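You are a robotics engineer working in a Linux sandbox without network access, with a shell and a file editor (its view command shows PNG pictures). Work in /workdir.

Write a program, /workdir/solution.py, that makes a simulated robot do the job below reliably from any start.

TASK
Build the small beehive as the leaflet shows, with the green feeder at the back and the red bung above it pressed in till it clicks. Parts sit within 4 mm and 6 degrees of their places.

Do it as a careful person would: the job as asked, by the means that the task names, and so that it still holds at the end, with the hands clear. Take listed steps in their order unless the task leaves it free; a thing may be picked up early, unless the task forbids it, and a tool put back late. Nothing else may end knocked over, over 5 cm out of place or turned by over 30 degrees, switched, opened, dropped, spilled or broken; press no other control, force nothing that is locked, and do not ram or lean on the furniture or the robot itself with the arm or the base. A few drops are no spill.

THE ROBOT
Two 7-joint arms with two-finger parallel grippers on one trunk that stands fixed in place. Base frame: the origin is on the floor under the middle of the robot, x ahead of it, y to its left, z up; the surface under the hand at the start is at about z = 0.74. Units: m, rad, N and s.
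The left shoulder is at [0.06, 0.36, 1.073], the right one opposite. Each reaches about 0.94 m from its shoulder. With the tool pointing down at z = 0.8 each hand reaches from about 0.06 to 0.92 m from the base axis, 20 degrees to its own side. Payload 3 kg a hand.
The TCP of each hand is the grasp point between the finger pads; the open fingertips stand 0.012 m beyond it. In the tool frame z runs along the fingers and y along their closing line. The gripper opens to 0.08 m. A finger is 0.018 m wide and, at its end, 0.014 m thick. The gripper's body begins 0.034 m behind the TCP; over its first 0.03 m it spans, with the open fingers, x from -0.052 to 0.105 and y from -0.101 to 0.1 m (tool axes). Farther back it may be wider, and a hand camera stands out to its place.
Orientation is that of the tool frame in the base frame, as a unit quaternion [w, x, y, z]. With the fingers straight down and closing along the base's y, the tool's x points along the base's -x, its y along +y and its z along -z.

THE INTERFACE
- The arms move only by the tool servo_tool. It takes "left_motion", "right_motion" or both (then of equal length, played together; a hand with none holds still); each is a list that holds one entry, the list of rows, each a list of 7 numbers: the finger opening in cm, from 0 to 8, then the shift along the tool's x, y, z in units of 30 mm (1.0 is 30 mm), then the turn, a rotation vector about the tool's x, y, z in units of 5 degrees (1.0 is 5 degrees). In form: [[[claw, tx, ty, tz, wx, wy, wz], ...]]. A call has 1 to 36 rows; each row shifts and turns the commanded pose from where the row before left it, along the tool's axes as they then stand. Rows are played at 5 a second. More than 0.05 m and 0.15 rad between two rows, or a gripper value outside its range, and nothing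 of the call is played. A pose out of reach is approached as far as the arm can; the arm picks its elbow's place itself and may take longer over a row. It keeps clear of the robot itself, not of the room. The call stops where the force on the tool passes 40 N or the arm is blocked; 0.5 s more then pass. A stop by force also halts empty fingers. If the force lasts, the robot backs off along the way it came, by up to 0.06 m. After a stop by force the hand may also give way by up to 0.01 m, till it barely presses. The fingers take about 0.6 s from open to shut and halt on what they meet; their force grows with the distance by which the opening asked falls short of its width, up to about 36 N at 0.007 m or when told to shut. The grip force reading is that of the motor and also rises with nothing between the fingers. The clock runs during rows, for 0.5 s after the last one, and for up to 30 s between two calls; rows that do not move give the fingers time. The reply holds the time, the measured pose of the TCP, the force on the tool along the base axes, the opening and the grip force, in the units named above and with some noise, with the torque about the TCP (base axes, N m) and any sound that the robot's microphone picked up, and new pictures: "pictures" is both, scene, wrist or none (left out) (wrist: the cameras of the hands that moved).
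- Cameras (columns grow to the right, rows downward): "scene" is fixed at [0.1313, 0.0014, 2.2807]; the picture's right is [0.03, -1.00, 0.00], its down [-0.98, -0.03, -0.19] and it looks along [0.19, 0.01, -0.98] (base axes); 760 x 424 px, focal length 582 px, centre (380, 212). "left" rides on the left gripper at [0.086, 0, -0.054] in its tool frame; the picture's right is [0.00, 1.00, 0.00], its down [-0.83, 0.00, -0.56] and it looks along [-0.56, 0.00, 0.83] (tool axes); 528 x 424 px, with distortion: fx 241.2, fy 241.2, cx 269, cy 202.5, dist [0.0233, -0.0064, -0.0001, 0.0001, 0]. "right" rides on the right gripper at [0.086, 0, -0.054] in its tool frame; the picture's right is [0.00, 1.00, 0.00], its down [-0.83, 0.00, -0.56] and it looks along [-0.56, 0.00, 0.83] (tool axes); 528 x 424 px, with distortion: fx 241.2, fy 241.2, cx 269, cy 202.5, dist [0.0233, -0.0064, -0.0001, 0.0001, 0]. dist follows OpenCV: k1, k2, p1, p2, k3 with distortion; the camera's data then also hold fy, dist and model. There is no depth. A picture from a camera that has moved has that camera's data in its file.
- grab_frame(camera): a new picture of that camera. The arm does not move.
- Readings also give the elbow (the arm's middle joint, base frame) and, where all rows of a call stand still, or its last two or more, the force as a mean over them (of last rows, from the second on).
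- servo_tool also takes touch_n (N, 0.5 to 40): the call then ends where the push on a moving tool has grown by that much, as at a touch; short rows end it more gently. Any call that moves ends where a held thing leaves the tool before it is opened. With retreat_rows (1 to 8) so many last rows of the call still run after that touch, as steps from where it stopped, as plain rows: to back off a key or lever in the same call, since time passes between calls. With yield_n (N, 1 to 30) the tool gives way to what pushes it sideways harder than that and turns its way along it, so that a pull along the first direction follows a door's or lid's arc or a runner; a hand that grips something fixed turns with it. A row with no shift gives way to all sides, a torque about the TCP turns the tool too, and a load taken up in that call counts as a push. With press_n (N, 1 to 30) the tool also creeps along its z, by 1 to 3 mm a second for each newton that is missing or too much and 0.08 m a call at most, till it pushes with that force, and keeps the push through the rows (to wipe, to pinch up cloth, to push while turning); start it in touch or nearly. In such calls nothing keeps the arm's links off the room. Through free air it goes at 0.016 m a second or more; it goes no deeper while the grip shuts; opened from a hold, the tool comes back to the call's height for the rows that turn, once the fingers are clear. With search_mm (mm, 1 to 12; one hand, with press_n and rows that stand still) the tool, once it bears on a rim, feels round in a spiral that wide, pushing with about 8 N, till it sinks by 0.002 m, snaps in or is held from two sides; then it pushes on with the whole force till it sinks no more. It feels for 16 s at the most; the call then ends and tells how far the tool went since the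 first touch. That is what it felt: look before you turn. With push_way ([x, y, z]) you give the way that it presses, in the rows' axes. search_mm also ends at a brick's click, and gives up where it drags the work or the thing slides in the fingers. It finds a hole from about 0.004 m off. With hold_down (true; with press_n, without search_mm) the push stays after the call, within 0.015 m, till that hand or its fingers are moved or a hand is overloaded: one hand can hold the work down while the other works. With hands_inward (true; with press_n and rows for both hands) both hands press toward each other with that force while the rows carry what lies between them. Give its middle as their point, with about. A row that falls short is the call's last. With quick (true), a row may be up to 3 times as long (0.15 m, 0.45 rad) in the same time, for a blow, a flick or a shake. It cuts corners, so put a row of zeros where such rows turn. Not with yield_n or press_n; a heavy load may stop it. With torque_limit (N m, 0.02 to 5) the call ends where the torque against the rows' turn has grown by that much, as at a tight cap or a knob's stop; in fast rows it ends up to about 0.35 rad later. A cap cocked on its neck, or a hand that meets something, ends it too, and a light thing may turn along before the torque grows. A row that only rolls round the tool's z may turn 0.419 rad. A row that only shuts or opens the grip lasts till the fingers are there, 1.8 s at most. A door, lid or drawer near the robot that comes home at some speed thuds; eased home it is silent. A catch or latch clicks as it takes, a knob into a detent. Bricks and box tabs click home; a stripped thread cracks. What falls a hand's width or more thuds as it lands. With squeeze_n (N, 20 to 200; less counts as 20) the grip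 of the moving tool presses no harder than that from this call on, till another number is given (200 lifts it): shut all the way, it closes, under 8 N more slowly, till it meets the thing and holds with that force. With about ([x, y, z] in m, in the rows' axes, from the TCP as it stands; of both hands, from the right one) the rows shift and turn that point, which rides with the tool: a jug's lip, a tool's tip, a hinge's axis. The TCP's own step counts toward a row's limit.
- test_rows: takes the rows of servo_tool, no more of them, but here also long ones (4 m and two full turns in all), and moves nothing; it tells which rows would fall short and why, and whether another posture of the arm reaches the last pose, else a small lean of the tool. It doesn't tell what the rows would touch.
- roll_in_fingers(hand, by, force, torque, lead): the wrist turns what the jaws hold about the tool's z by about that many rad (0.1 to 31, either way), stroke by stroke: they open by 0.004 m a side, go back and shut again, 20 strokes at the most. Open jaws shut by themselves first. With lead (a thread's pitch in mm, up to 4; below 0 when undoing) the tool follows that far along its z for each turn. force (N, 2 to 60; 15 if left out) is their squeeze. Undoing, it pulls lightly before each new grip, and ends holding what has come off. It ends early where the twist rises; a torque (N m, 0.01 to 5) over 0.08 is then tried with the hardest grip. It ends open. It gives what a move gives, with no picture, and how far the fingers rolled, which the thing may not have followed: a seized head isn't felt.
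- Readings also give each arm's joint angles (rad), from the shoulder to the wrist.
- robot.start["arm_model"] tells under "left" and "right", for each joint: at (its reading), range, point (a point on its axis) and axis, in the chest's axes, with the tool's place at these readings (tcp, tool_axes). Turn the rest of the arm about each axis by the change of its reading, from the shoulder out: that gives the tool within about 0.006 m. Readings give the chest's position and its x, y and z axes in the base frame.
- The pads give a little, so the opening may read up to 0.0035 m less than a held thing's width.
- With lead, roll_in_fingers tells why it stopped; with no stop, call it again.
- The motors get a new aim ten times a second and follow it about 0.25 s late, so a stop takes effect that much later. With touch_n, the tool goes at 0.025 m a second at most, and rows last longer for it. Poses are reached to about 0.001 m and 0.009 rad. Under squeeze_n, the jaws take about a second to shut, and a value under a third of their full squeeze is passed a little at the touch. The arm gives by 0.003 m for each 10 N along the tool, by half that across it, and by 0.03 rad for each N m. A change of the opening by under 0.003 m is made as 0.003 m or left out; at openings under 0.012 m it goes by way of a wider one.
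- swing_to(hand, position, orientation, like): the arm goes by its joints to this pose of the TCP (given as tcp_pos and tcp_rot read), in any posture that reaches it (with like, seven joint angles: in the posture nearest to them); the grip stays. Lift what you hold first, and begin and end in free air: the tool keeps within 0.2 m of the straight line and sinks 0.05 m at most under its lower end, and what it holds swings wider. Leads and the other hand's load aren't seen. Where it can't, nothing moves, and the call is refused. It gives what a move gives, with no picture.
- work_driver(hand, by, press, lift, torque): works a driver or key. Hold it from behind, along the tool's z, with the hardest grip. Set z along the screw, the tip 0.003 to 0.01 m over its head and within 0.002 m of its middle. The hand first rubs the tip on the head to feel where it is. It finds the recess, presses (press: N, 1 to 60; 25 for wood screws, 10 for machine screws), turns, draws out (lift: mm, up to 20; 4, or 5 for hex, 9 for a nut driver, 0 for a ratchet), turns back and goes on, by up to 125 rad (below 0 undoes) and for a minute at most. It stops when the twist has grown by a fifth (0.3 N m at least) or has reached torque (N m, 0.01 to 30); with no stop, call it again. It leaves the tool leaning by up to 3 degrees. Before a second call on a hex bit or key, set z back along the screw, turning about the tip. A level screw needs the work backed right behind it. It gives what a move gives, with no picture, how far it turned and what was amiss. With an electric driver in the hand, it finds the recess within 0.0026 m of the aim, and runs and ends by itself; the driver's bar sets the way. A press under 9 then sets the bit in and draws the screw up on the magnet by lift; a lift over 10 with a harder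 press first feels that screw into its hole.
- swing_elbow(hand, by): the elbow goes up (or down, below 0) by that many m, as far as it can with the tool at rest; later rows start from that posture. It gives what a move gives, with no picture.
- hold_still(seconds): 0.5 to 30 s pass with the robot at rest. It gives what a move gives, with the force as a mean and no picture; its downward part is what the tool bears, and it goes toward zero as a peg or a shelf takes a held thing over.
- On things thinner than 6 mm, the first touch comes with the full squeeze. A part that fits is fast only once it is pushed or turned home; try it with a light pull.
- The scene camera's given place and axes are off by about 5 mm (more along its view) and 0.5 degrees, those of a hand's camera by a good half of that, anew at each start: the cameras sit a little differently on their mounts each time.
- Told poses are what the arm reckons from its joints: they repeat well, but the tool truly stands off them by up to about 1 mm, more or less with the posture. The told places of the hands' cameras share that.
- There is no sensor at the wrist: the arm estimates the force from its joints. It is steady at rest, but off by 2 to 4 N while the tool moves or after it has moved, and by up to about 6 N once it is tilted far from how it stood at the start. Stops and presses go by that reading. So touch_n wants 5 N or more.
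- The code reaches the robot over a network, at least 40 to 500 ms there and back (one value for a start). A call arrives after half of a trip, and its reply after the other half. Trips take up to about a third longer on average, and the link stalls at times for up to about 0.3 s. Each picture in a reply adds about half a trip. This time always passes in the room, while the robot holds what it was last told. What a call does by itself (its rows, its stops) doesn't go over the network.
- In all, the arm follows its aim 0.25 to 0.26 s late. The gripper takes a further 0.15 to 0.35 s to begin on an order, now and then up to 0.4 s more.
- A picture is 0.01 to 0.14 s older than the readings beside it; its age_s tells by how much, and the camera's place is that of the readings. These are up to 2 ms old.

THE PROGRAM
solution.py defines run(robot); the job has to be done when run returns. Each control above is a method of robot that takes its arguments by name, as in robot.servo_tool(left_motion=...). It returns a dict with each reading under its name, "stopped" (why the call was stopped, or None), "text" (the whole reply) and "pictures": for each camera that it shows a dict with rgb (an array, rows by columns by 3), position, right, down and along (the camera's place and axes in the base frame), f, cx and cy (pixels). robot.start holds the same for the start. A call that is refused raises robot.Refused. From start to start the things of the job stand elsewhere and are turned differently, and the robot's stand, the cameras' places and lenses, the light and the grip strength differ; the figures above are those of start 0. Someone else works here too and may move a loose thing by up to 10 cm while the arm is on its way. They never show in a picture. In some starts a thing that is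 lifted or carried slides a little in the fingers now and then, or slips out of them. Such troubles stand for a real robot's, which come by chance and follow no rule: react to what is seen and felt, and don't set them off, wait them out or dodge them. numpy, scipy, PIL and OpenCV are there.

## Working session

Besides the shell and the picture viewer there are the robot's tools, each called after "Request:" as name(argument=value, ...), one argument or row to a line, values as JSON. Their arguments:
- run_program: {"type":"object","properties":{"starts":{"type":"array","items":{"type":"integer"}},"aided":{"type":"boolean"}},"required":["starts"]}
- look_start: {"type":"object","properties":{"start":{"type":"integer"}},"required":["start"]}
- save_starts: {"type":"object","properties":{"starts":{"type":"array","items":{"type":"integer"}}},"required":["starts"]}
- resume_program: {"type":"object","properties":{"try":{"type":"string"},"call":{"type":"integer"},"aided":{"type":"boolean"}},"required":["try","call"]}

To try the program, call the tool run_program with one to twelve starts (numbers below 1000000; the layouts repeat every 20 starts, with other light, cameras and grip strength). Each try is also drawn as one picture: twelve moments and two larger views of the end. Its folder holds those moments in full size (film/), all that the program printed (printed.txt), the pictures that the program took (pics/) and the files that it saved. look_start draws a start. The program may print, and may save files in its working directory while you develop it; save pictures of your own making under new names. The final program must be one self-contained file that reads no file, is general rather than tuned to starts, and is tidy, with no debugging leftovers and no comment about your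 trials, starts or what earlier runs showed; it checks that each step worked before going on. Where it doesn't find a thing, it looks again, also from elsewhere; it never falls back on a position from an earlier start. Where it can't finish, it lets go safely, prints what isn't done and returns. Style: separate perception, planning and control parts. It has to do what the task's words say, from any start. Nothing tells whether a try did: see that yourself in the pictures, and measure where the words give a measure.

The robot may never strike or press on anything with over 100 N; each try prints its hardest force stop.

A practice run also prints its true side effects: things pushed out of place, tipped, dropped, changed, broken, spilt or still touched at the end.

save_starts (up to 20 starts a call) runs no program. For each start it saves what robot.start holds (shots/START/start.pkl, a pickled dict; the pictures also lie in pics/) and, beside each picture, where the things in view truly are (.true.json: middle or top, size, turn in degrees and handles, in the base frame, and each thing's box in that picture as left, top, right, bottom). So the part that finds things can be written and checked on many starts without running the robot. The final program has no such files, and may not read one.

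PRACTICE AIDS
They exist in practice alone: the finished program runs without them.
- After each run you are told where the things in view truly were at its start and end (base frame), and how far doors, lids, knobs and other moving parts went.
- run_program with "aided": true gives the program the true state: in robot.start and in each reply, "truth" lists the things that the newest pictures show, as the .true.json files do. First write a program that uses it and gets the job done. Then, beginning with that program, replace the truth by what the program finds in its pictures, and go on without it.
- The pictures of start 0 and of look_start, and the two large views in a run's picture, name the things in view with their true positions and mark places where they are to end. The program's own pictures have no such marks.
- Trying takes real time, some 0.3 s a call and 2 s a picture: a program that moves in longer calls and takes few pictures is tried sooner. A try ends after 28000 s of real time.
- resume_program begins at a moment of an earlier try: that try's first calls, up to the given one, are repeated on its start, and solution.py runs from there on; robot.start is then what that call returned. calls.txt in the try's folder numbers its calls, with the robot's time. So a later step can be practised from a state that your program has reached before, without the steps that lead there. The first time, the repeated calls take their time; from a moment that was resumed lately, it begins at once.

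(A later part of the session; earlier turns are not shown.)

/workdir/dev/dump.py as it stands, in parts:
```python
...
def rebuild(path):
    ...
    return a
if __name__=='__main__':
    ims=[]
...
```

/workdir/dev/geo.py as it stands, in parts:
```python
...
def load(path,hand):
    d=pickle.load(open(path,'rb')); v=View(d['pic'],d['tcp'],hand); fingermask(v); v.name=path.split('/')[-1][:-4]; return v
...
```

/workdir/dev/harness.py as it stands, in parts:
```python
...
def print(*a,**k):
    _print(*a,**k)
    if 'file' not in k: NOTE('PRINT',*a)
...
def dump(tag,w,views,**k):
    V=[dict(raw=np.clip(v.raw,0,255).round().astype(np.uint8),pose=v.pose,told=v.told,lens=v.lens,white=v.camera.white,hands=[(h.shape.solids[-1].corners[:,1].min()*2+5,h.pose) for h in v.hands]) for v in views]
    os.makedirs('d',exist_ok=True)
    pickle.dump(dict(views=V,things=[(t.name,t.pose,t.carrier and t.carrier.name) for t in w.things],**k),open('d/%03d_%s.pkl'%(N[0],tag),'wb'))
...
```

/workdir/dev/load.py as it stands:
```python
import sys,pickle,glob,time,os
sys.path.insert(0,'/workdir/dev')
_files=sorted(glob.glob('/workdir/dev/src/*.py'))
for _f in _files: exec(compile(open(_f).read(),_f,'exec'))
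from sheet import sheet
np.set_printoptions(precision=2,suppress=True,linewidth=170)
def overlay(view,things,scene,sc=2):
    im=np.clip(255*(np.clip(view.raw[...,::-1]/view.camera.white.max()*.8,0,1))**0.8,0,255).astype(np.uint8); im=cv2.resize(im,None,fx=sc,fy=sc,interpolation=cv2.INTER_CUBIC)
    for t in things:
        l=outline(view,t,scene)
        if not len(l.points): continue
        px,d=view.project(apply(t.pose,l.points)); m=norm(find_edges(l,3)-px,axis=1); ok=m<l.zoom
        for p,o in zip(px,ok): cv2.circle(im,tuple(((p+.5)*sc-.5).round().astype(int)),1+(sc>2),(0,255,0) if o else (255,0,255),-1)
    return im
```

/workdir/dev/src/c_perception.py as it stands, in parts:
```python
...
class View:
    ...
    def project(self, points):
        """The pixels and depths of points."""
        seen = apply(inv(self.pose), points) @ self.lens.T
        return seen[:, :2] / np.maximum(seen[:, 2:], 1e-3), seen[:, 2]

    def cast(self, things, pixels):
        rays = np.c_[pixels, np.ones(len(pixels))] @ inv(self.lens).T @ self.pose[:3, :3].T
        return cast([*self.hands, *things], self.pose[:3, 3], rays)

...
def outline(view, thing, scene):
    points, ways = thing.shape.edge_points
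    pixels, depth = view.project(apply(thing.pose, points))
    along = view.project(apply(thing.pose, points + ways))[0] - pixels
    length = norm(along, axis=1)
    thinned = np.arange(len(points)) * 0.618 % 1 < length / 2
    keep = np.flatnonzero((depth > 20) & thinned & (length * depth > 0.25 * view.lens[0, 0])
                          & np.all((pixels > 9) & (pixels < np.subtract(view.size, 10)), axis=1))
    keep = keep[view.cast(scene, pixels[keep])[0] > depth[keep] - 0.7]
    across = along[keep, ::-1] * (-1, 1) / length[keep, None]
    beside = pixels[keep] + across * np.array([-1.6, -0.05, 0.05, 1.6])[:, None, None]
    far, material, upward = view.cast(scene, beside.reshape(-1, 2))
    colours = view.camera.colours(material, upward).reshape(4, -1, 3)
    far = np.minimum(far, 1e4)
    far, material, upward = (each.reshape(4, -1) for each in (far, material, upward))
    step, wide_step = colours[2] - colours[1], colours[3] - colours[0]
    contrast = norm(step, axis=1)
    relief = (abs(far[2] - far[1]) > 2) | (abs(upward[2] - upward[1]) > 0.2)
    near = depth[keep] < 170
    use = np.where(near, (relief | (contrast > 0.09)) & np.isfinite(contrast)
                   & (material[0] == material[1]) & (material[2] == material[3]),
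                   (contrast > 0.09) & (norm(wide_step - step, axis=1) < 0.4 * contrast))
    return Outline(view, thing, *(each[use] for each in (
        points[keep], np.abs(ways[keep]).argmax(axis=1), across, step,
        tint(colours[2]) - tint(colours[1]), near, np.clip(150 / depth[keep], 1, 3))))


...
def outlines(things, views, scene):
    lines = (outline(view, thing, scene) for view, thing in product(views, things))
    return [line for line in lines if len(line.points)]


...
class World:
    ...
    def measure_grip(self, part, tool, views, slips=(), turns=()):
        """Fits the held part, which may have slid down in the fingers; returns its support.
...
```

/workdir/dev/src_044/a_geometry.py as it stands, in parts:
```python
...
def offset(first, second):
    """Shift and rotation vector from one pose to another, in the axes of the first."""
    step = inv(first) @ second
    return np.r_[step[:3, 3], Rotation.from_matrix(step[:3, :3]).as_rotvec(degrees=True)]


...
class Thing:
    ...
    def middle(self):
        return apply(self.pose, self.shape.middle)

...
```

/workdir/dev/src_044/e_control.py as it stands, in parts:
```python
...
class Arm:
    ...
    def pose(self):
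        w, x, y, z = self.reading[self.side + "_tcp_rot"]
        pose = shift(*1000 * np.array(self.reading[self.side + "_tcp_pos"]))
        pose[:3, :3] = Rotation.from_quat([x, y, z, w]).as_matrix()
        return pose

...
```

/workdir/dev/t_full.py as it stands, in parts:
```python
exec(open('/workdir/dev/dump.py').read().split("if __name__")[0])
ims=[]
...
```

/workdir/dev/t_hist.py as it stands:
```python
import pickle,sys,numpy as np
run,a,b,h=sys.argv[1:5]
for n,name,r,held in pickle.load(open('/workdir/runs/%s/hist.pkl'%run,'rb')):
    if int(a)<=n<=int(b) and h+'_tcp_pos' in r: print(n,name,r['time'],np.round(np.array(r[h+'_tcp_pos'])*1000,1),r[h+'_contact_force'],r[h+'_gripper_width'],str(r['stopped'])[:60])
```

View /workdir/v/a.png

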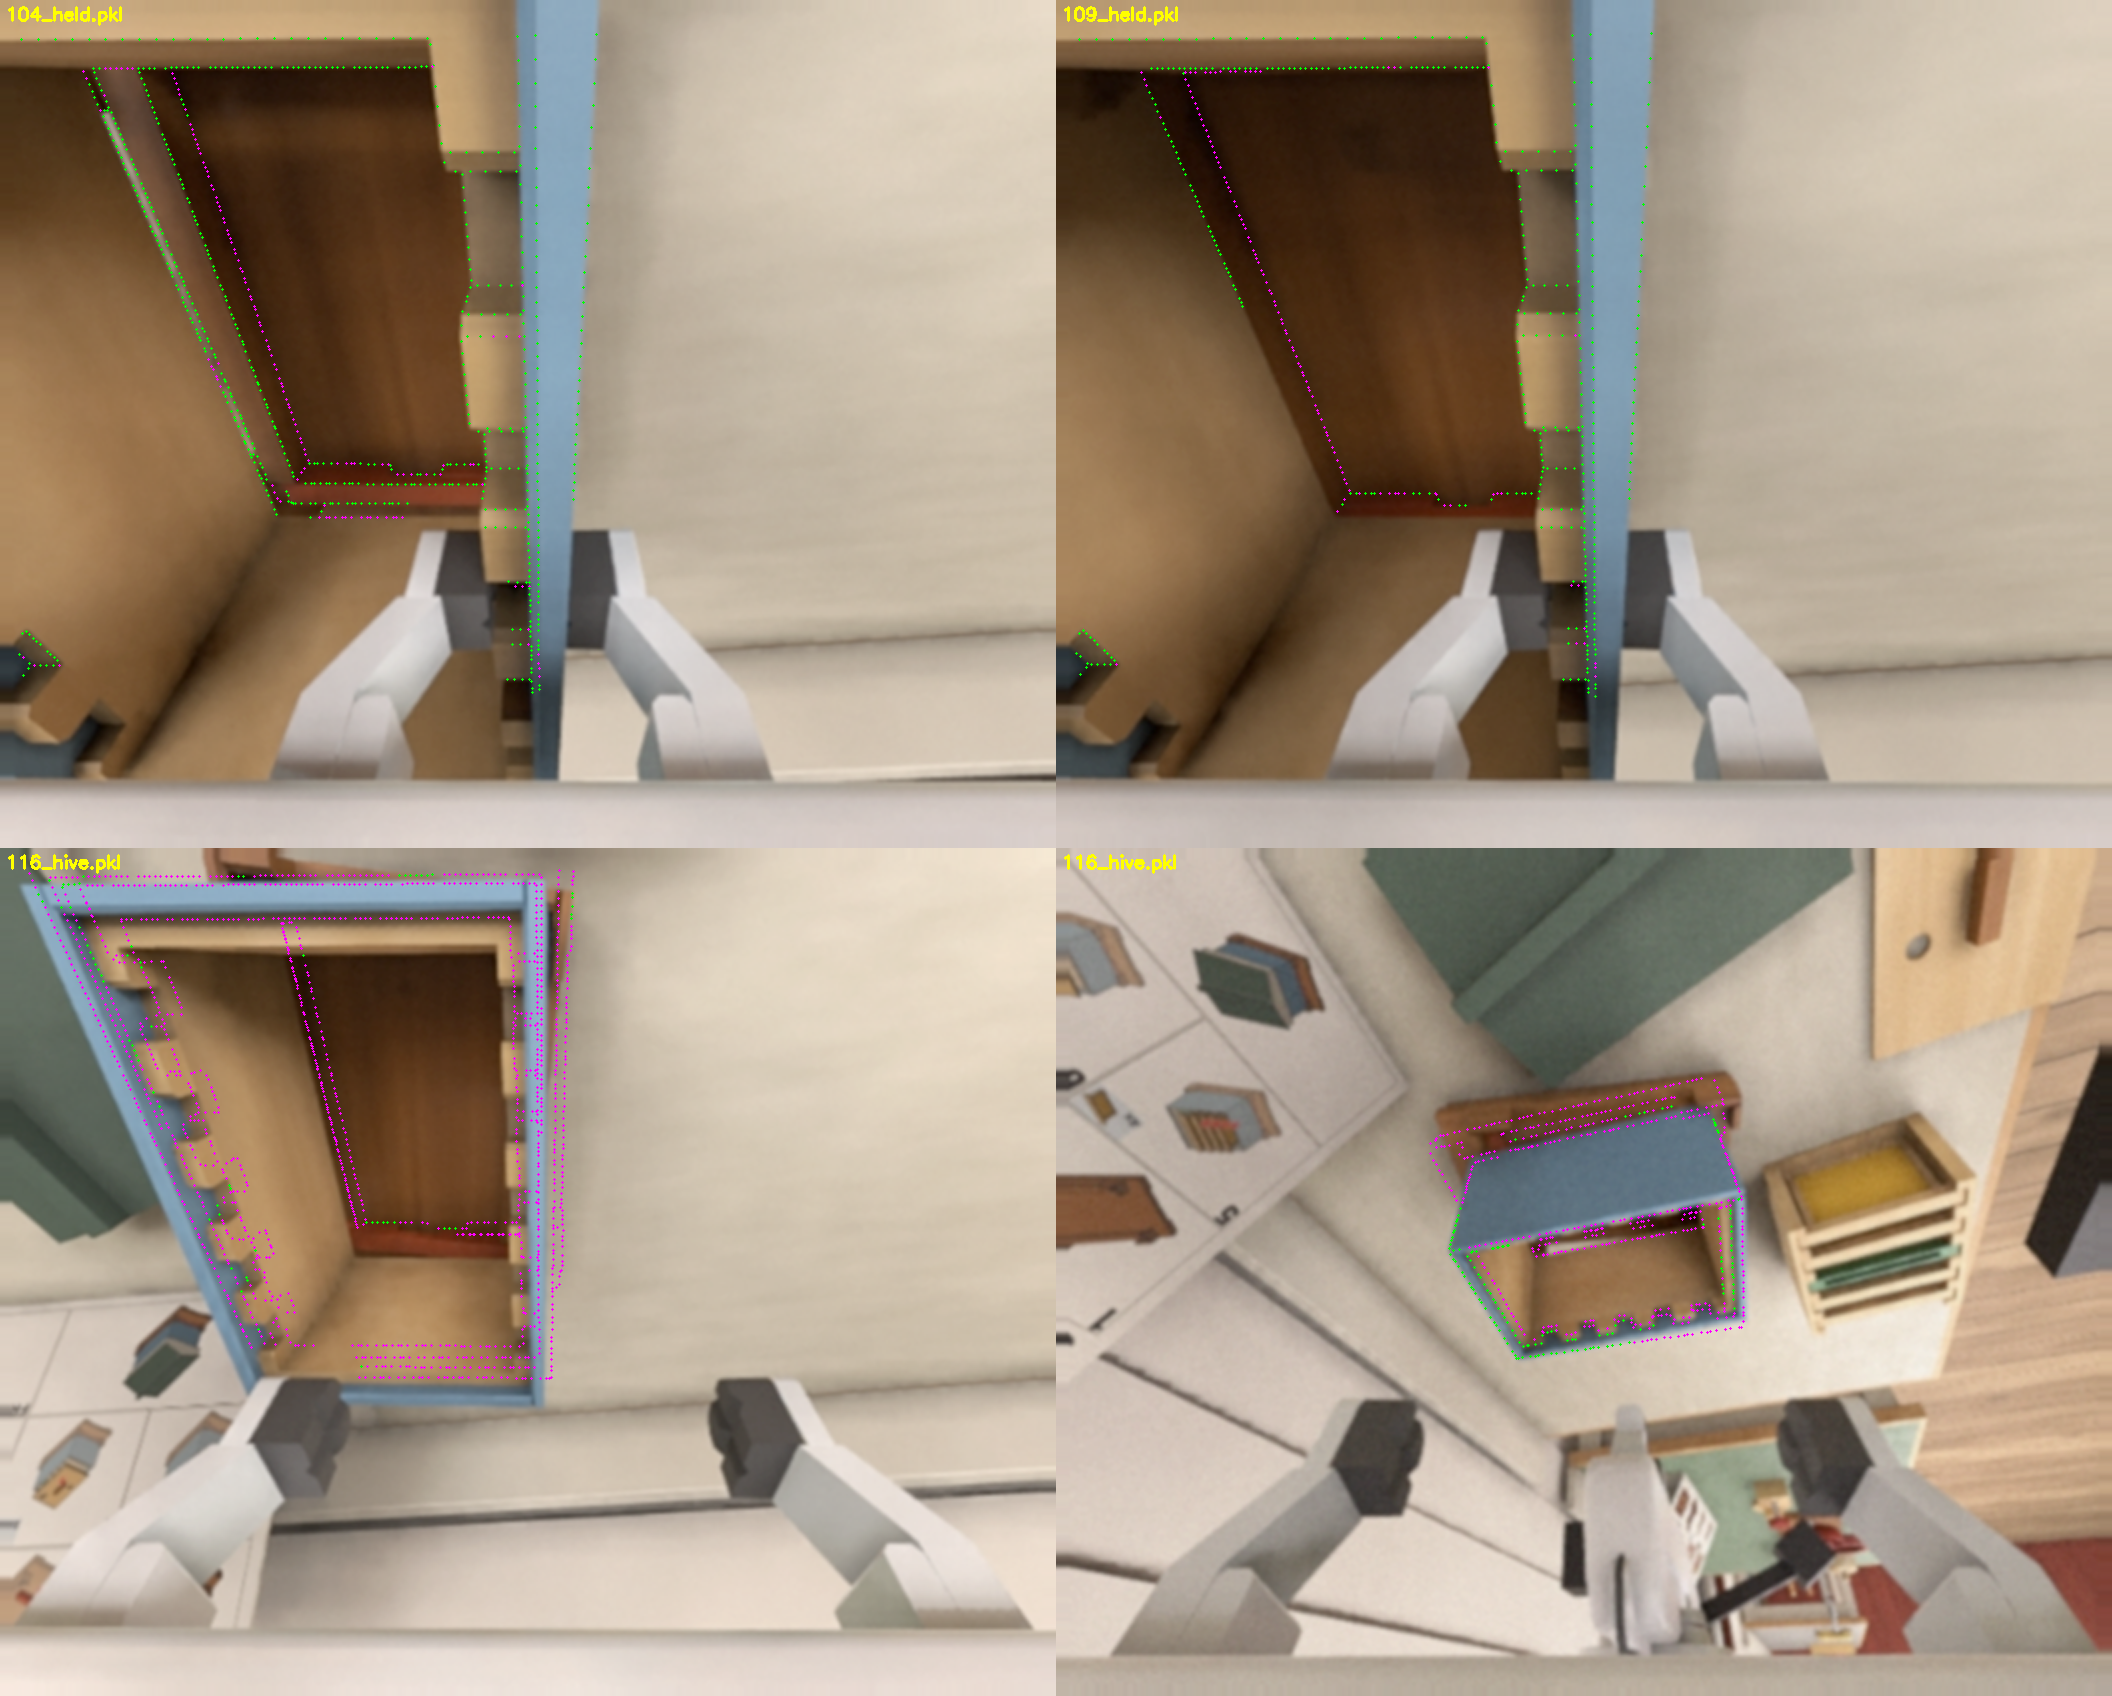

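```bash
cd /workdir/runs; for r in 03[4-9] 04[0-8]; do cat ${r}_*/printed.txt 2>/dev/null; done | grep -v slipped | sed -E 's/[0-9]+ mm/N mm/' | sort | uniq -c | sort -rn | head -50; grep -l "not seen in its place\|does not sit" 0[34]*/printed.txt
```

```text
     53 The hive is built.
     18 Trouble: there is no room to take the comb frame.
     16 Trouble: there is no room to take the bung.
     13 Trouble: the bung did not click.
     11 Trouble: the right arm could not reach its goal.
      9 Trouble: there is no room to take the feeder.
      9 Trouble: the bung is nowhere to be seen.
      9 Trouble: could not take the queen cage: it is not seen in the fingers as it should be.
      8 Trouble: the entrance block is not where it was.
      6 Trouble: there is no room to take the queen cage.
      5 Trouble: the queen cage is not where it was.
      5 Stopped: gave up on the bung. Not done: bung, queen cage, roof.
      4 Trouble: the left arm could not reach its goal.
      4 Trouble: could not take the crown board: the fingers closed to N mm.
      3 done
      2 right hand out of reach, approached as far as the arm can: row 1
      2 chest position: [-0.0001, -0.0, 1.0729]
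      2 chest axes: [[1.0, 0.0, 0.0], [0.0, 1.0, 0.0], [0.0, 0.0, 1.0]]
      2 TypeError: <lambda>() takes 5 positional arguments but 7 were given
      2 Trouble: there is no room to take the entrance block.
      2 Trouble: the queen cage would not go into its seat.
      2 Trouble: the comb frame is not where it was.
      2 Trouble: the bung is not where it was.
      2 Trouble: could not take the roof: the hand met something on its way.
      2 Trouble: could not take the roof: the fingers closed to N mm.
      2 Trouble: could not take the entrance block: the fingers closed to N mm.
      2 Trouble: could not take the bung: the fingers closed to N mm.
      2 Trouble: could not take the bung: it is not seen in the fingers as it should be.
      2 Trouble: could not take the body: the fingers closed to N mm.
      2 Traceback (most recent call last):
      2 Stopped: gave up on the queen cage. Not done: queen cage, roof.
      2   File "<frozen runpy>", line 88, in _run_code
      2   File "<frozen runpy>", line 203, in _run_module_as_main
      2   File "/workdir/dev/src/f_job.py", line 462, in run
      2   File "/workdir/dev/src/f_job.py", line 440, in install
      2   File "/workdir/dev/src/f_job.py", line 41, in persist
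      2   File "/workdir/dev/src/f_job.py", line 394, in seat
      2   File "/workdir/dev/src/f_job.py", line 378, in line_up
      2   File "/workdir/dev/src/f_job.py", line 31, in build
      2   File "/workdir/dev/harness.py", line 80, in g
      2   File "/workdir/dev/harness.py", line 61, in run
      2   File "/workdir/dev/harness.py", line 43, in g
      2     ~~~~~~~~~~~~~^^
      2     ~~~~~~~~~~~~^^^^^^^^^^^^^^^^^^^^
      2     ~~~~~~~~~^^^^^^^^^^^
      2     try: _run(p)
      2     self.seat(arm, part)
      2     self.persist(part, self.install)
      2     return step(part)
048_start520/printed.txt
```

```bash
cd /workdir/dev; python dump.py 3 ../runs/048_start522/d/571_held.pkl ../runs/048_start522/d/577_held.pkl ../runs/048_start522/d/591_held.pkl ../runs/048_start522/d/596_held.pkl ../runs/048_start522/d/551_held.pkl
```

```text
(no output)
```

View /workdir/v/a.png

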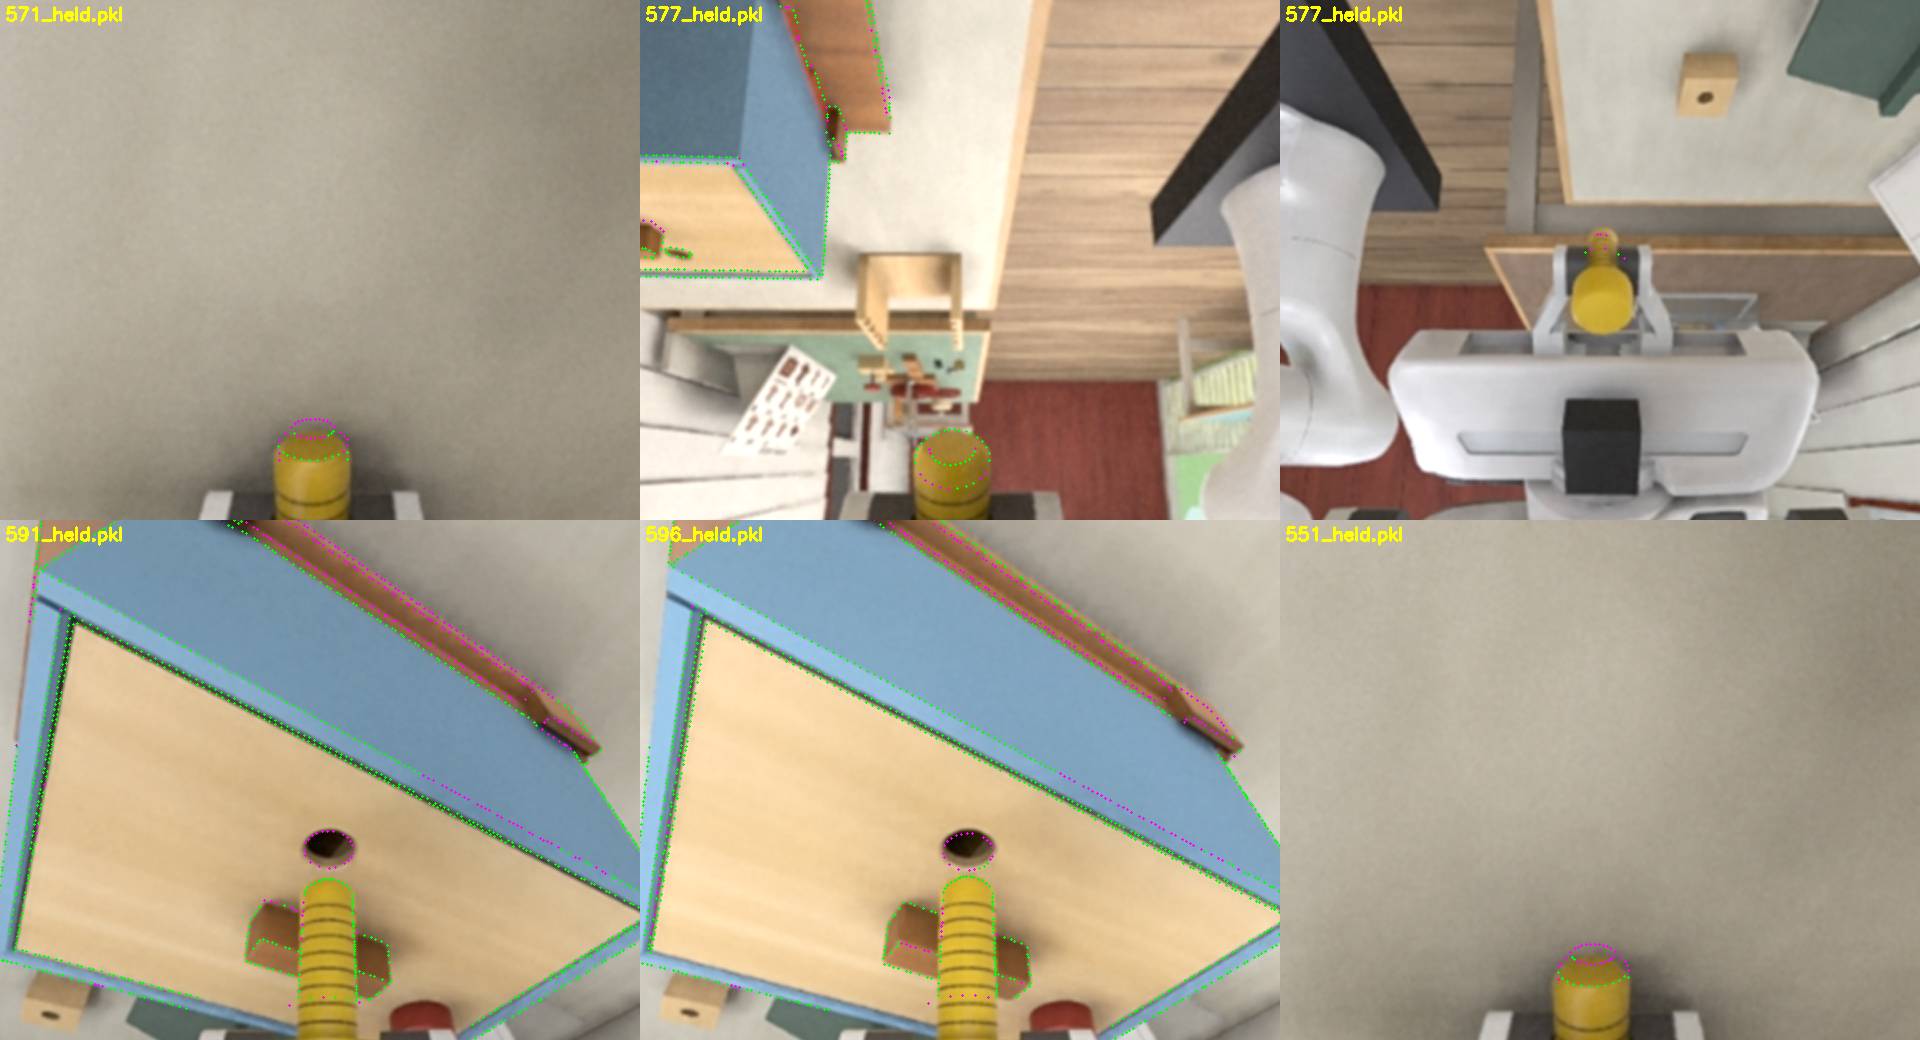

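```bash
cd /workdir/runs; sed -n 79,175p 048_start521/log.txt | grep -v "short \[" | cut -c1-220 | head -70
```

```text
227  613   stop left INJECTED drop at row 2 of 12 [0.5226, 0.2868, 1.0027] [-2.9, 0.8, -0.1] []
227  613 PRINT Trouble: the comb frame slipped out of the fingers.
237  634 locate frame stand True 0.65 [424.2 343.4 789.3] -9.9 0.4s
237  634 landed comb frame 0.71 [ -75.4  -32.8   16.  -107.6 -108.7   31.9] 3.9s
237  634 landed comb frame 0.71 [ -75.3  -32.8   15.9 -107.6 -108.6   32. ] 4.1s
237  634 fallen comb frame True [654.  226.6 781.4] 147 12.2s
237  634 plan comb frame None 0.3s
237  634 room_for comb frame None 0.0s
237  634 way_out comb frame ('comb frame', 'left', 0, array([-16.4, -25.5,  28.8]), 30, array([ 28.5, 106.3,   0. ]), array([ 0.,  0., -0.])) 2.7s
248  685 locate floor True 0.74 [703.3 127.6 767.5] 89.6 0.9s
248  685 landed comb frame 0.71 [ -74.3  -32.1   13.4 -106.4 -109.3   31.7] 4.4s
248  685 landed comb frame 0.71 [ -74.3  -32.1   13.4 -106.4 -109.3   31.7] 4.8s
248  685 fallen comb frame True [654.9 225.9 779.2] 146 13.4s
248  685 plan comb frame None 0.3s
248  685 room_for comb frame None 0.0s
248  685 way_out comb frame ('comb frame', 'left', 0, array([ 43.4, -28.5,  28.7]), 30, array([ 28.5, 106.3,  -0. ]), array([-0.,  0., -0.])) 2.9s
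259  737 locate floor True 0.73 [703.2 127.5 767.5] 89.6 0.9s
259  737 landed comb frame 0.72 [ -74.1  -32.3   12.8 -105.7 -109.3   31. ] 4.4s
259  737 landed comb frame 0.72 [ -74.1  -32.3   12.8 -105.7 -109.3   31. ] 4.7s
259  737 fallen comb frame True [654.9 225.9 778.9] 146 13.7s
259  737 plan comb frame None 0.3s
259  737 room_for comb frame None 0.0s
259  737 way_out comb frame ('comb frame', 'left', 0, array([  7. , -25.2,  44.7]), 30, array([ 28.5, 106.3,  -0. ]), array([-0., -0., -0.])) 2.7s
272  798 locate floor True 0.74 [703.5 127.4 767.4] 89.7 0.8s
272  798 landed comb frame 0.75 [ -74.2  -32.1   12.3 -105.3 -109.3   31.3] 4.4s
272  798 landed comb frame 0.75 [ -74.2  -32.1   12.3 -105.3 -109.3   31.3] 4.8s
272  798 fallen comb frame True [655.1 225.7 778.2] 146 13.2s
272  798 plan comb frame None 0.3s
272  798 room_for comb frame None 0.0s
272  798 way_out comb frame ('comb frame', 'left', 0, array([-19.7, -24.9,  32.1]), 30, array([ 28.5, 106.3,  -0. ]), array([-0., -0.,  0.])) 2.8s
283  851 locate floor True 0.74 [703.3 127.4 767.4] 89.7 0.9s
283  851 landed comb frame 0.72 [ -74.1  -31.9   12.3 -105.2 -109.1   31.4] 5.0s
283  851 landed comb frame 0.72 [ -74.1  -31.9   12.3 -105.2 -109.1   31.4] 5.1s
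283  851 fallen comb frame True [655.3 225.4 778.5] 146 14.4s
283  851 plan comb frame None 0.4s
283  851 room_for comb frame None 0.0s
283  851 way_out comb frame ('comb frame', 'left', 0, array([ 26.2, -24.5,  29.9]), 30, array([ 28.5, 106.3,   0. ]), array([ 0.,  0., -0.])) 3.2s
298  911 locate floor True 0.75 [703.4 127.3 767.3] 89.7 0.9s
298  911 landed comb frame 0.72 [ -74.3  -32.    12.5 -105.  -109.2   31.1] 4.9s
298  911 landed comb frame 0.72 [ -74.3  -32.    12.5 -105.  -109.2   31.1] 5.0s
298  911 fallen comb frame True [655.3 225.5 778.5] 146 14.1s
298  911 PRINT Trouble: there is no room to take the comb frame.
304  944 locate floor True 0.73 [703.  127.2 767. ] 89.6 1.0s
304  944 landed comb frame 0.67 [ -75.6  -32.2   15.2 -107.6 -109.1   31.7] 4.9s
304  944 landed comb frame 0.67 [ -75.6  -32.2   15.2 -107.6 -109.1   31.7] 5.6s
304  944 fallen comb frame True [654.1 226.1 780.6] 147 15.0s
304  944 plan comb frame None 0.4s
304  944 room_for comb frame None 0.0s
304  944 way_out comb frame ('comb frame', 'left', 0, array([-16.9, -23.4,  27.4]), 30, array([ 28.5, 106.3,  -0. ]), array([-0., -0.,  0.])) 3.3s
315  999 locate floor True 0.74 [703.1 127.3 767.3] 89.6 1.1s
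315  999 landed comb frame 0.73 [ -74.5  -31.9   13.1 -106.1 -109.    31.9] 5.5s
315  999 landed comb frame 0.73 [ -74.5  -31.9   13.1 -106.1 -109.    31.9] 5.8s
315  999 fallen comb frame True [654.8 225.4 779. ] 146 16.0s
315  999 plan comb frame None 0.5s
315  999 room_for comb frame None 0.0s
315  999 way_out comb frame ('comb frame', 'left', 0, array([ -8.6, -24.8,  34.4]), 30, array([ 28.5, 106.3,   0. ]), array([-0.,  0.,  0.])) 3.4s
332 1068 locate floor True 0.74 [703.3 127.2 767.4] 89.7 0.8s
332 1068 landed comb frame 0.72 [ -74.4  -31.9   13.  -106.  -108.7   32.1] 4.2s
332 1068 landed comb frame 0.72 [ -74.4  -31.9   13.  -106.  -108.7   32.1] 4.7s
332 1068 fallen comb frame True [655.  225.3 779.1] 146 13.0s
332 1068 plan comb frame None 0.4s
332 1068 room_for comb frame None 0.0s
332 1068 way_out comb frame ('comb frame', 'left', 0, array([-24.8, -25.1,  38.4]), 30, array([ 28.5, 106.3,   0. ]), array([ 0.,  0., -0.])) 2.9s
345 1123 locate floor True 0.73 [703.2 127.1 767.3] 89.6 0.9s
345 1123 landed comb frame 0.75 [ -74.3  -31.8   12.8 -105.9 -108.9   32.1] 4.5s
345 1123 landed comb frame 0.75 [ -74.3  -31.8   12.8 -105.9 -108.9   32.1] 4.7s
345 1123 fallen comb frame True [655.  225.1 779. ] 146 13.7s
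345 1123 plan comb frame None 0.3s
345 1123 room_for comb frame None 0.0s
345 1123 way_out comb frame ('comb frame', 'left', 0, array([ 10.4, -24.8,  34.4]), 30, array([ 28.5, 106.3,  -0. ]), array([-0., -0., -0.])) 3.0s
```

```bash
cd /workdir/dev; ls ../runs/048_start521/d | grep fallen | head; f=$(ls ../runs/048_start521/d/*fallen* | sed -n 3p); python dump.py 3 $f
```

```text
083_fallen.pkl
106_fallen.pkl
164_fallen.pkl
237_fallen.pkl
248_fallen.pkl
259_fallen.pkl
272_fallen.pkl
283_fallen.pkl
298_fallen.pkl
304_fallen.pkl
```

View /workdir/v/a.png

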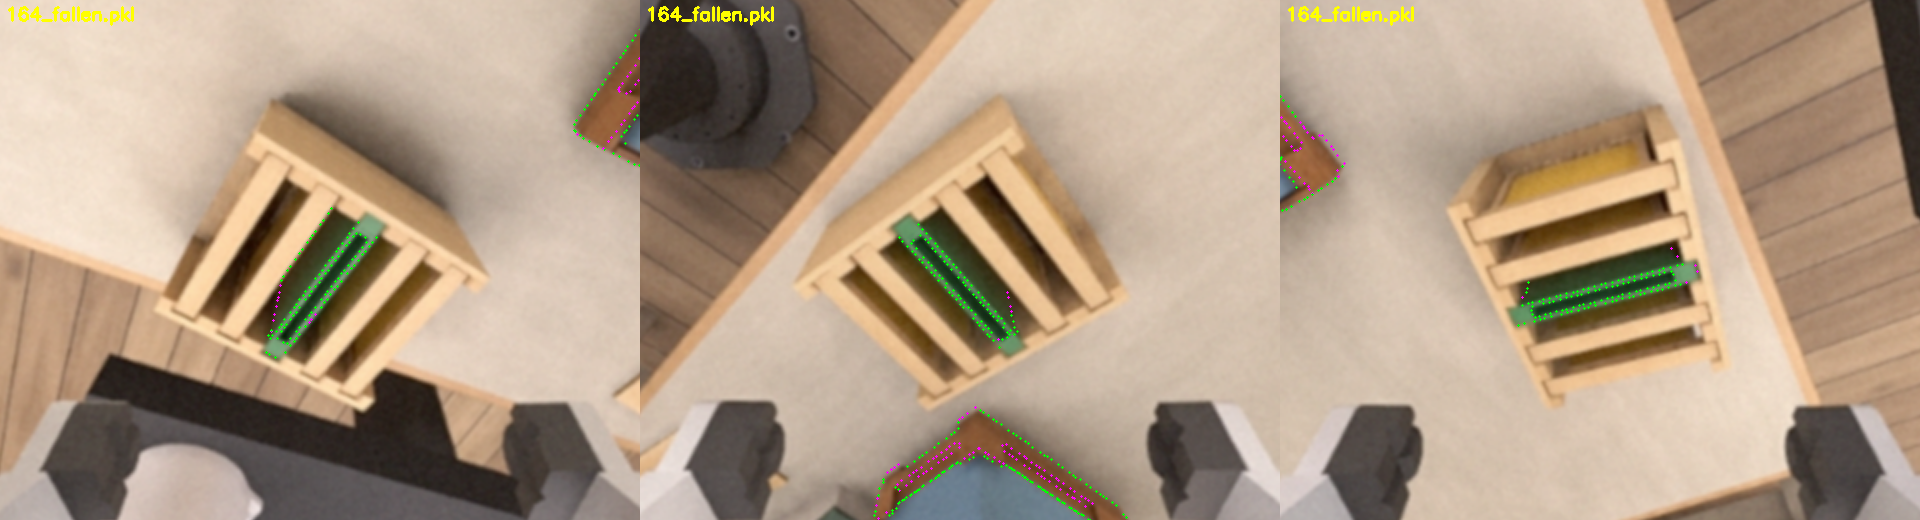

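```bash
cd /workdir/dev; python dump.py 3 ../runs/048_start521/d/248_fallen.pkl; python t_hist.py 048_start521 237 248 left;  python t_hist.py 048_start521 283 293 left
```

```text
238 servo_tool 655.8 [637.4 239.8 941. ] [-4.3, 2.5, -2.6] 0.0 None
239 servo_tool 661.5 [636.7 240.4 826.9] [-1.9, 2.6, -2.5] 0.0 None
240 servo_tool 663.9 [636.3 240.5 797.2] [-2.3, 0.5, -3.3] 0.0 None
241 servo_tool 666.2 [636.5 240.7 837. ] [-3.4, 2.1, -2.2] 0.0 None
242 servo_tool 669.7 [636.5 241.6 943.1] [-1.8, 1.7, -3.6] 0.0801 None
243 servo_tool 674.2 [ 745.9  247.  1043.9] [-0.7, 1.7, -1.0] 0.0801 None
245 servo_tool 679.5 [ 604.6  306.2 1043.8] [-0.7, 2.6, -1.0] 0.0801 None
247 servo_tool 684.7 [ 598.   152.4 1044.3] [-1.4, 2.1, -0.7] 0.0801 None
284 servo_tool 877.0 [679.9 239.4 942.2] [-3.1, 2.3, -0.9] 0.0 None
285 swing_elbow 878.3 [679.9 239.2 942.5] [-3.1, 2.3, -0.7] 0.0 None
286 swing_elbow 879.6 [679.9 239.2 942.4] [-3.1, 2.2, -0.6] 0.0 None
287 servo_tool 885.6 [680.4 239.7 823.1] [-2.6, 1.6, -1.3] 0.0 None
288 servo_tool 887.9 [679.6 239.1 793.1] [-2.5, 3.5, -1.6] 0.0 None
289 servo_tool 890.4 [680.  239.7 833.9] [-5.1, 0.4, -2.1] 0.0 None
290 servo_tool 893.7 [679.9 239.2 942.9] [-3.1, 1.9, -3.1] 0.0801 None
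291 servo_tool 897.9 [ 747.4  244.6 1043.9] [-2.4, 1.6, -0.9] 0.0801 None
292 swing_elbow 899.1 [ 747.3  244.6 1043.8] [-2.4, 1.5, -0.8] 0.0801 None
293 swing_elbow 900.5 [ 747.3  244.6 1043.8] [-2.4, 1.4, -0.8] 0.0801 None
```

View /workdir/v/a.png

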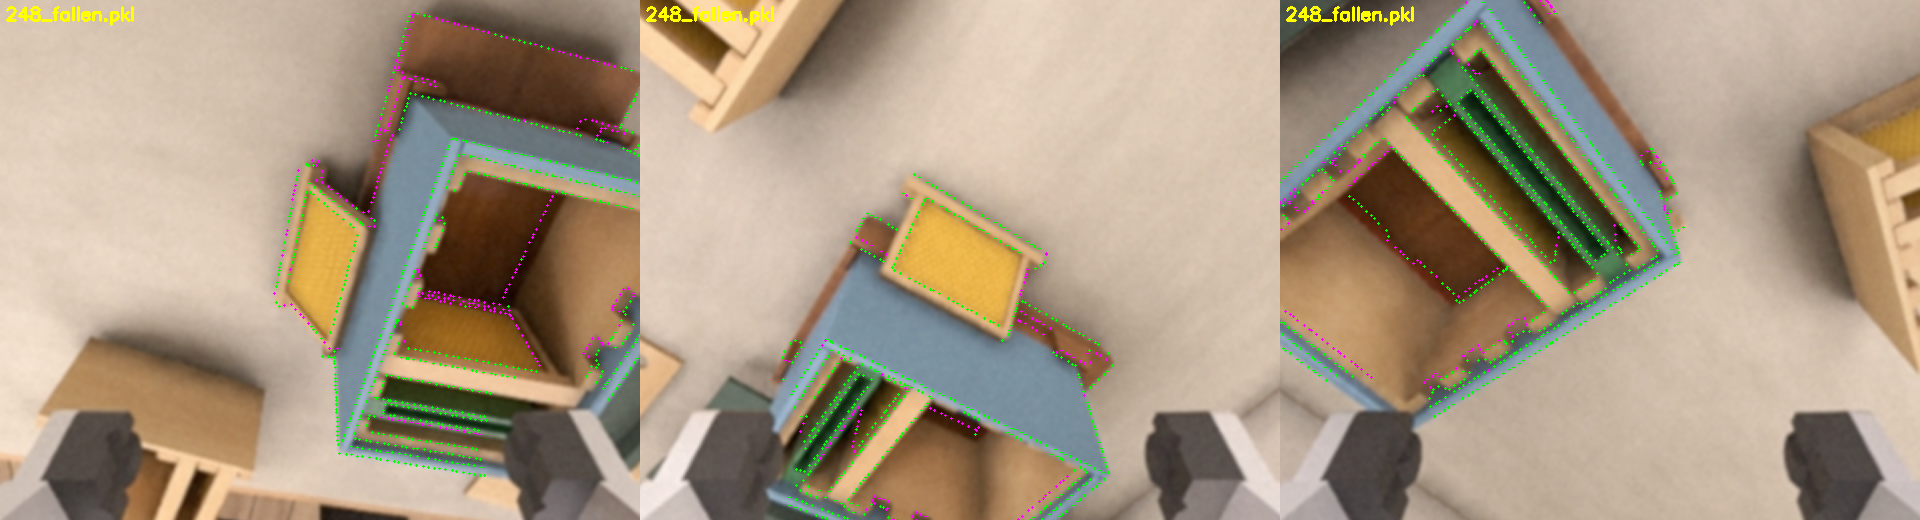

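```bash
cd /workdir/dev; cp -r src src_048; python - <<'E'
import re
def sub(f,a,b,n=1):
    p='/workdir/dev/src/'+f; s=open(p).read(); assert s.count(a)==n,(f,a,s.count(a)); open(p,'w').write(s.replace(a,b))
# (a) a hand well behind an edge is a pale background like any other
sub('c_perception.py','''    far, material, upward = view.cast(scene, beside.reshape(-1, 2))
    colours =''','''    far, material, upward = view.cast(scene, beside.reshape(-1, 2))
    material[(material == "robot") & (far > np.tile(depth[keep], 4) + 20)] = "white"
    colours =''')
E
cat > t_ho.py <<'E'
exec(open('/workdir/dev/dump.py').read().split("if __name__")[0])
fs=[]
for f in sorted(glob.glob('/workdir/runs/0[34]*/d/*_held.pkl')):
    if os.path.getsize(f)<1.0e6: continue
    d=pickle.load(open(f,'rb'))
    if d['things'][d['i']][0] in('body','roof','crown board'): continue
    fs.append(f)
ims=[]
for f in fs:
    w,V,t,d=rebuild(f); was=t.pose
    for x,p in zip(w.things,d['before']): x.pose=p
    tool=d['tool']; p0=t.pose
    s=w.measure_grip(t,tool,V,turns=range(-30,31,3))
    print(f[14:],t.name,round(s,2),offset(np.eye(4),inv(tool)@t.pose@inv(p0)@tool).round(1),'was',offset(np.eye(4),inv(tool)@was@inv(p0)@tool).round(1),[len(l.points) for l in outlines([t],V,w.things)])
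    if not t.shape.period:
      for v in V:
        im=overlay(v,[t],w.things,3); px,_=v.project(t.middle[None]); c=np.clip(px[0]*3,(160,160),(1584-160,1272-160)).astype(int)
        im=im[c[1]-160:c[1]+160,c[0]-160:c[0]+160].copy(); cv2.putText(im,f[14:].replace('start','').replace('_held.pkl',''),(5,20),0,.6,(0,255,255),2); ims.append(im)
n=6
while len(ims)%n: ims.append(ims[0]*0)
cv2.imwrite('/workdir/v/a.png',np.vstack([np.hstack(ims[i:i+n]) for i in range(0,len(ims),n)]))
E
python t_ho.py
```

```text
030_start18/d/369_held.pkl comb frame 0.66 [-0.   0.1 -0.2  0.1 -1.2 -0.1] was [ 0.1  0.2 -0.3  0.1 -1.2 -0.1] [265, 106]
032_start16/d/379_held.pkl comb frame 0.64 [ 0.7  0.3 -0.7 -0.   0.5 -0.5] was [ 0.7  0.3 -0.6 -0.   0.5 -0.5] [112, 97]
034_start204/d/310_held.pkl comb frame 0.74 [ 0.8  0.6 -1.4 -0.5  1.1 -1. ] was [ 0.6  0.6 -1.3 -0.4  1.2 -0.9] [533, 102]
035_start209/d/293_held.pkl comb frame 0.77 [-0.3  0.4 -0.3 -0.4  3.7 -0.4] was [-0.3  0.4 -0.3 -0.4  3.7 -0.4] [126, 98]
035_start213/d/082_held.pkl entrance block 0.39 [  0.3   0.1   0.1   0.  -27.5  -0. ] was [-0.1 -0.   0.1 -0.   0.2 -0.1] [50, 95]
035_start213/d/111_held.pkl entrance block 0.89 [ 0.1 -0.1 -0.8 -0.   0.5 -0. ] was [ 0.1 -0.1 -0.8  0.   0.5  0. ] [49, 66]
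035_start214/d/143_held.pkl entrance block 0.6 [  1.2  -0.3   0.6   0.2 -10.9  -0.2] was [  1.2  -0.3   0.6   0.2 -10.9  -0.2] [133, 75]
035_start214/d/372_held.pkl comb frame 0.7 [ 0.7  0.   0.6  0.3 -0.5  0.1] was [ 0.7  0.   0.7  0.3 -0.4  0.1] [249, 98]
035_start216/d/251_held.pkl comb frame 0.5 [-0.8  0.2 -0.7  0.4  1.6 -0.6] was [-0.8  0.2 -0.7  0.4  1.6 -0.6] [121, 125]
035_start217/d/201_held.pkl comb frame 0.61 [-0.  -0.7  0.6  0.7  0.4  0.1] was [-0.3 -0.7  0.8  0.7  0.6  0.1] [403, 116]
035_start217/d/449_held.pkl queen cage 0.54 [-0.3  0.2  0.3 -0.  -1.   0. ] was [-0.3  0.2  0.2 -0.  -1.4  0. ] [70, 24]
035_start217/d/490_held.pkl queen cage 0.45 [ 0.2  0.3  0.1 -0.  -0.8 -0. ] was [-0.2  0.2  0.  -0.  -8.8  0. ] [69, 23]
035_start217/d/531_held.pkl queen cage 0.59 [ 0.8 -0.   0.3  0.  17.1  0. ] was [ 0.6  0.   0.1  0.  15.1  0. ] [76, 17]
043_start307/d/024_held.pkl bung 0.54 [ 0.1 -0.2 -2.3  0.   2.1  0. ] was [-1.5 -0.3 -1.4  0.   0.4 -0. ] [115, 36]
044_start307/d/095_held.pkl bung 0.61 [-0.4 -0.  -1.1 -0.   1.4  0. ] was [-1.3 -0.2 -0.5  0.   0.   0. ] [114, 40]
045_start312/d/124_held.pkl bung 0.42 [-1.   0.3 -0.9 -0.  -0.2 -0. ] was [-1.   0.1 -1.   0.  -0.1 -0. ] [98, 35]
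048_start522/d/101_held.pkl entrance block 0.7 [-0.7 -0.3 -0.2  0.1  0.4  0.2] was [-0.7  0.1 -0.2 -0.1  0.6  0.2] [46, 95]
048_start522/d/351_held.pkl comb frame 0.75 [-0.3 -0.5 -0.4  0.3 -0.4  0.6] was [-0.3 -0.4 -0.3  0.3 -0.4  0.6] [113, 102]
048_start522/d/577_held.pkl queen cage 0.39 [-0.1 -0.4 -0.1  0.1  0.  -0. ] was [-0.1 -0.1 -0.2  0.  20.4  0. ] [65, 32]
048_start523/d/161_held.pkl entrance block 0.88 [-0.3 -0.   0.9 -0.2 -2.8  0. ] was [-0.3 -0.   0.8 -0.2 -2.8  0. ] [127, 82]
048_start523/d/619_held.pkl queen cage 0.53 [ 0.2 -0.1  0.2  0.   0.3 -0. ] was [ 0.1 -0.1 -0.2  0.  -1.  -0. ] [76, 27]
048_start524/d/157_held.pkl feeder 0.84 [-0.   0.5 -0.5 -0.4  0.3 -0.6] was [-0.   0.5 -0.5 -0.4  0.3 -0.6] [84, 180]
048_start524/d/445_held.pkl queen cage 0.47 [ 0.5 -0.1  0.8  0.  -0.   0. ] was [ 0.5 -0.1  0.7  0.  -0.1  0. ] [57, 23]
048_start525/d/420_held.pkl queen cage 0.39 [-0.7 -0.2 -0.3  0.   0.9  0. ] was [ 0.5 -0.3  0.2  0.  22.6  0. ] [72, 24]
048_start526/d/396_held.pkl bung 0.75 [ 1.  -0.  -1.2  0.  -4.8 -0. ] was [ 0.9 -0.1 -1.1  0.  -4.9 -0. ] [34, 23]
048_start527/d/183_held.pkl comb frame 0.67 [ 0.1  0.  -0.3  0.6 -1.   0.5] was [ 0.3 -0.  -0.4  0.4 -0.9  0.7] [124, 126]
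048_start527/d/484_held.pkl bung 0.76 [-0.9 -0.1 -1.3  0.   0.3 -0. ] was [-0.7 -0.1 -1.   0.   0.4 -0. ] [50, 28]
048_start527/d/652_held.pkl queen cage 0.42 [ 0.3 -0.1 -0.3  0.   0.2  0. ] was [ 0.1 -0.1 -0.3  0.   0.6  0. ] [75, 25]
048_start528/d/395_held.pkl queen cage 0.48 [-0.5  0.2 -0.2 -0.  13.6 -0. ] was [-0.5  0.2 -0.3 -0.  13.7 -0. ] [74, 25]
048_start529/d/076_held.pkl entrance block 0.77 [-0.5 -0.  -0.5  0.4  0.3 -0. ] was [-0.8  0.1 -0.4  0.  -0.2  0.1] [110, 94]
048_start529/d/373_held.pkl bung 0.51 [-0.8 -0.1 -0.8 -0.   0.6  0. ] was [-1.2 -0.7 -0.6  0.1 -0.1 -0. ] [99, 33]
```

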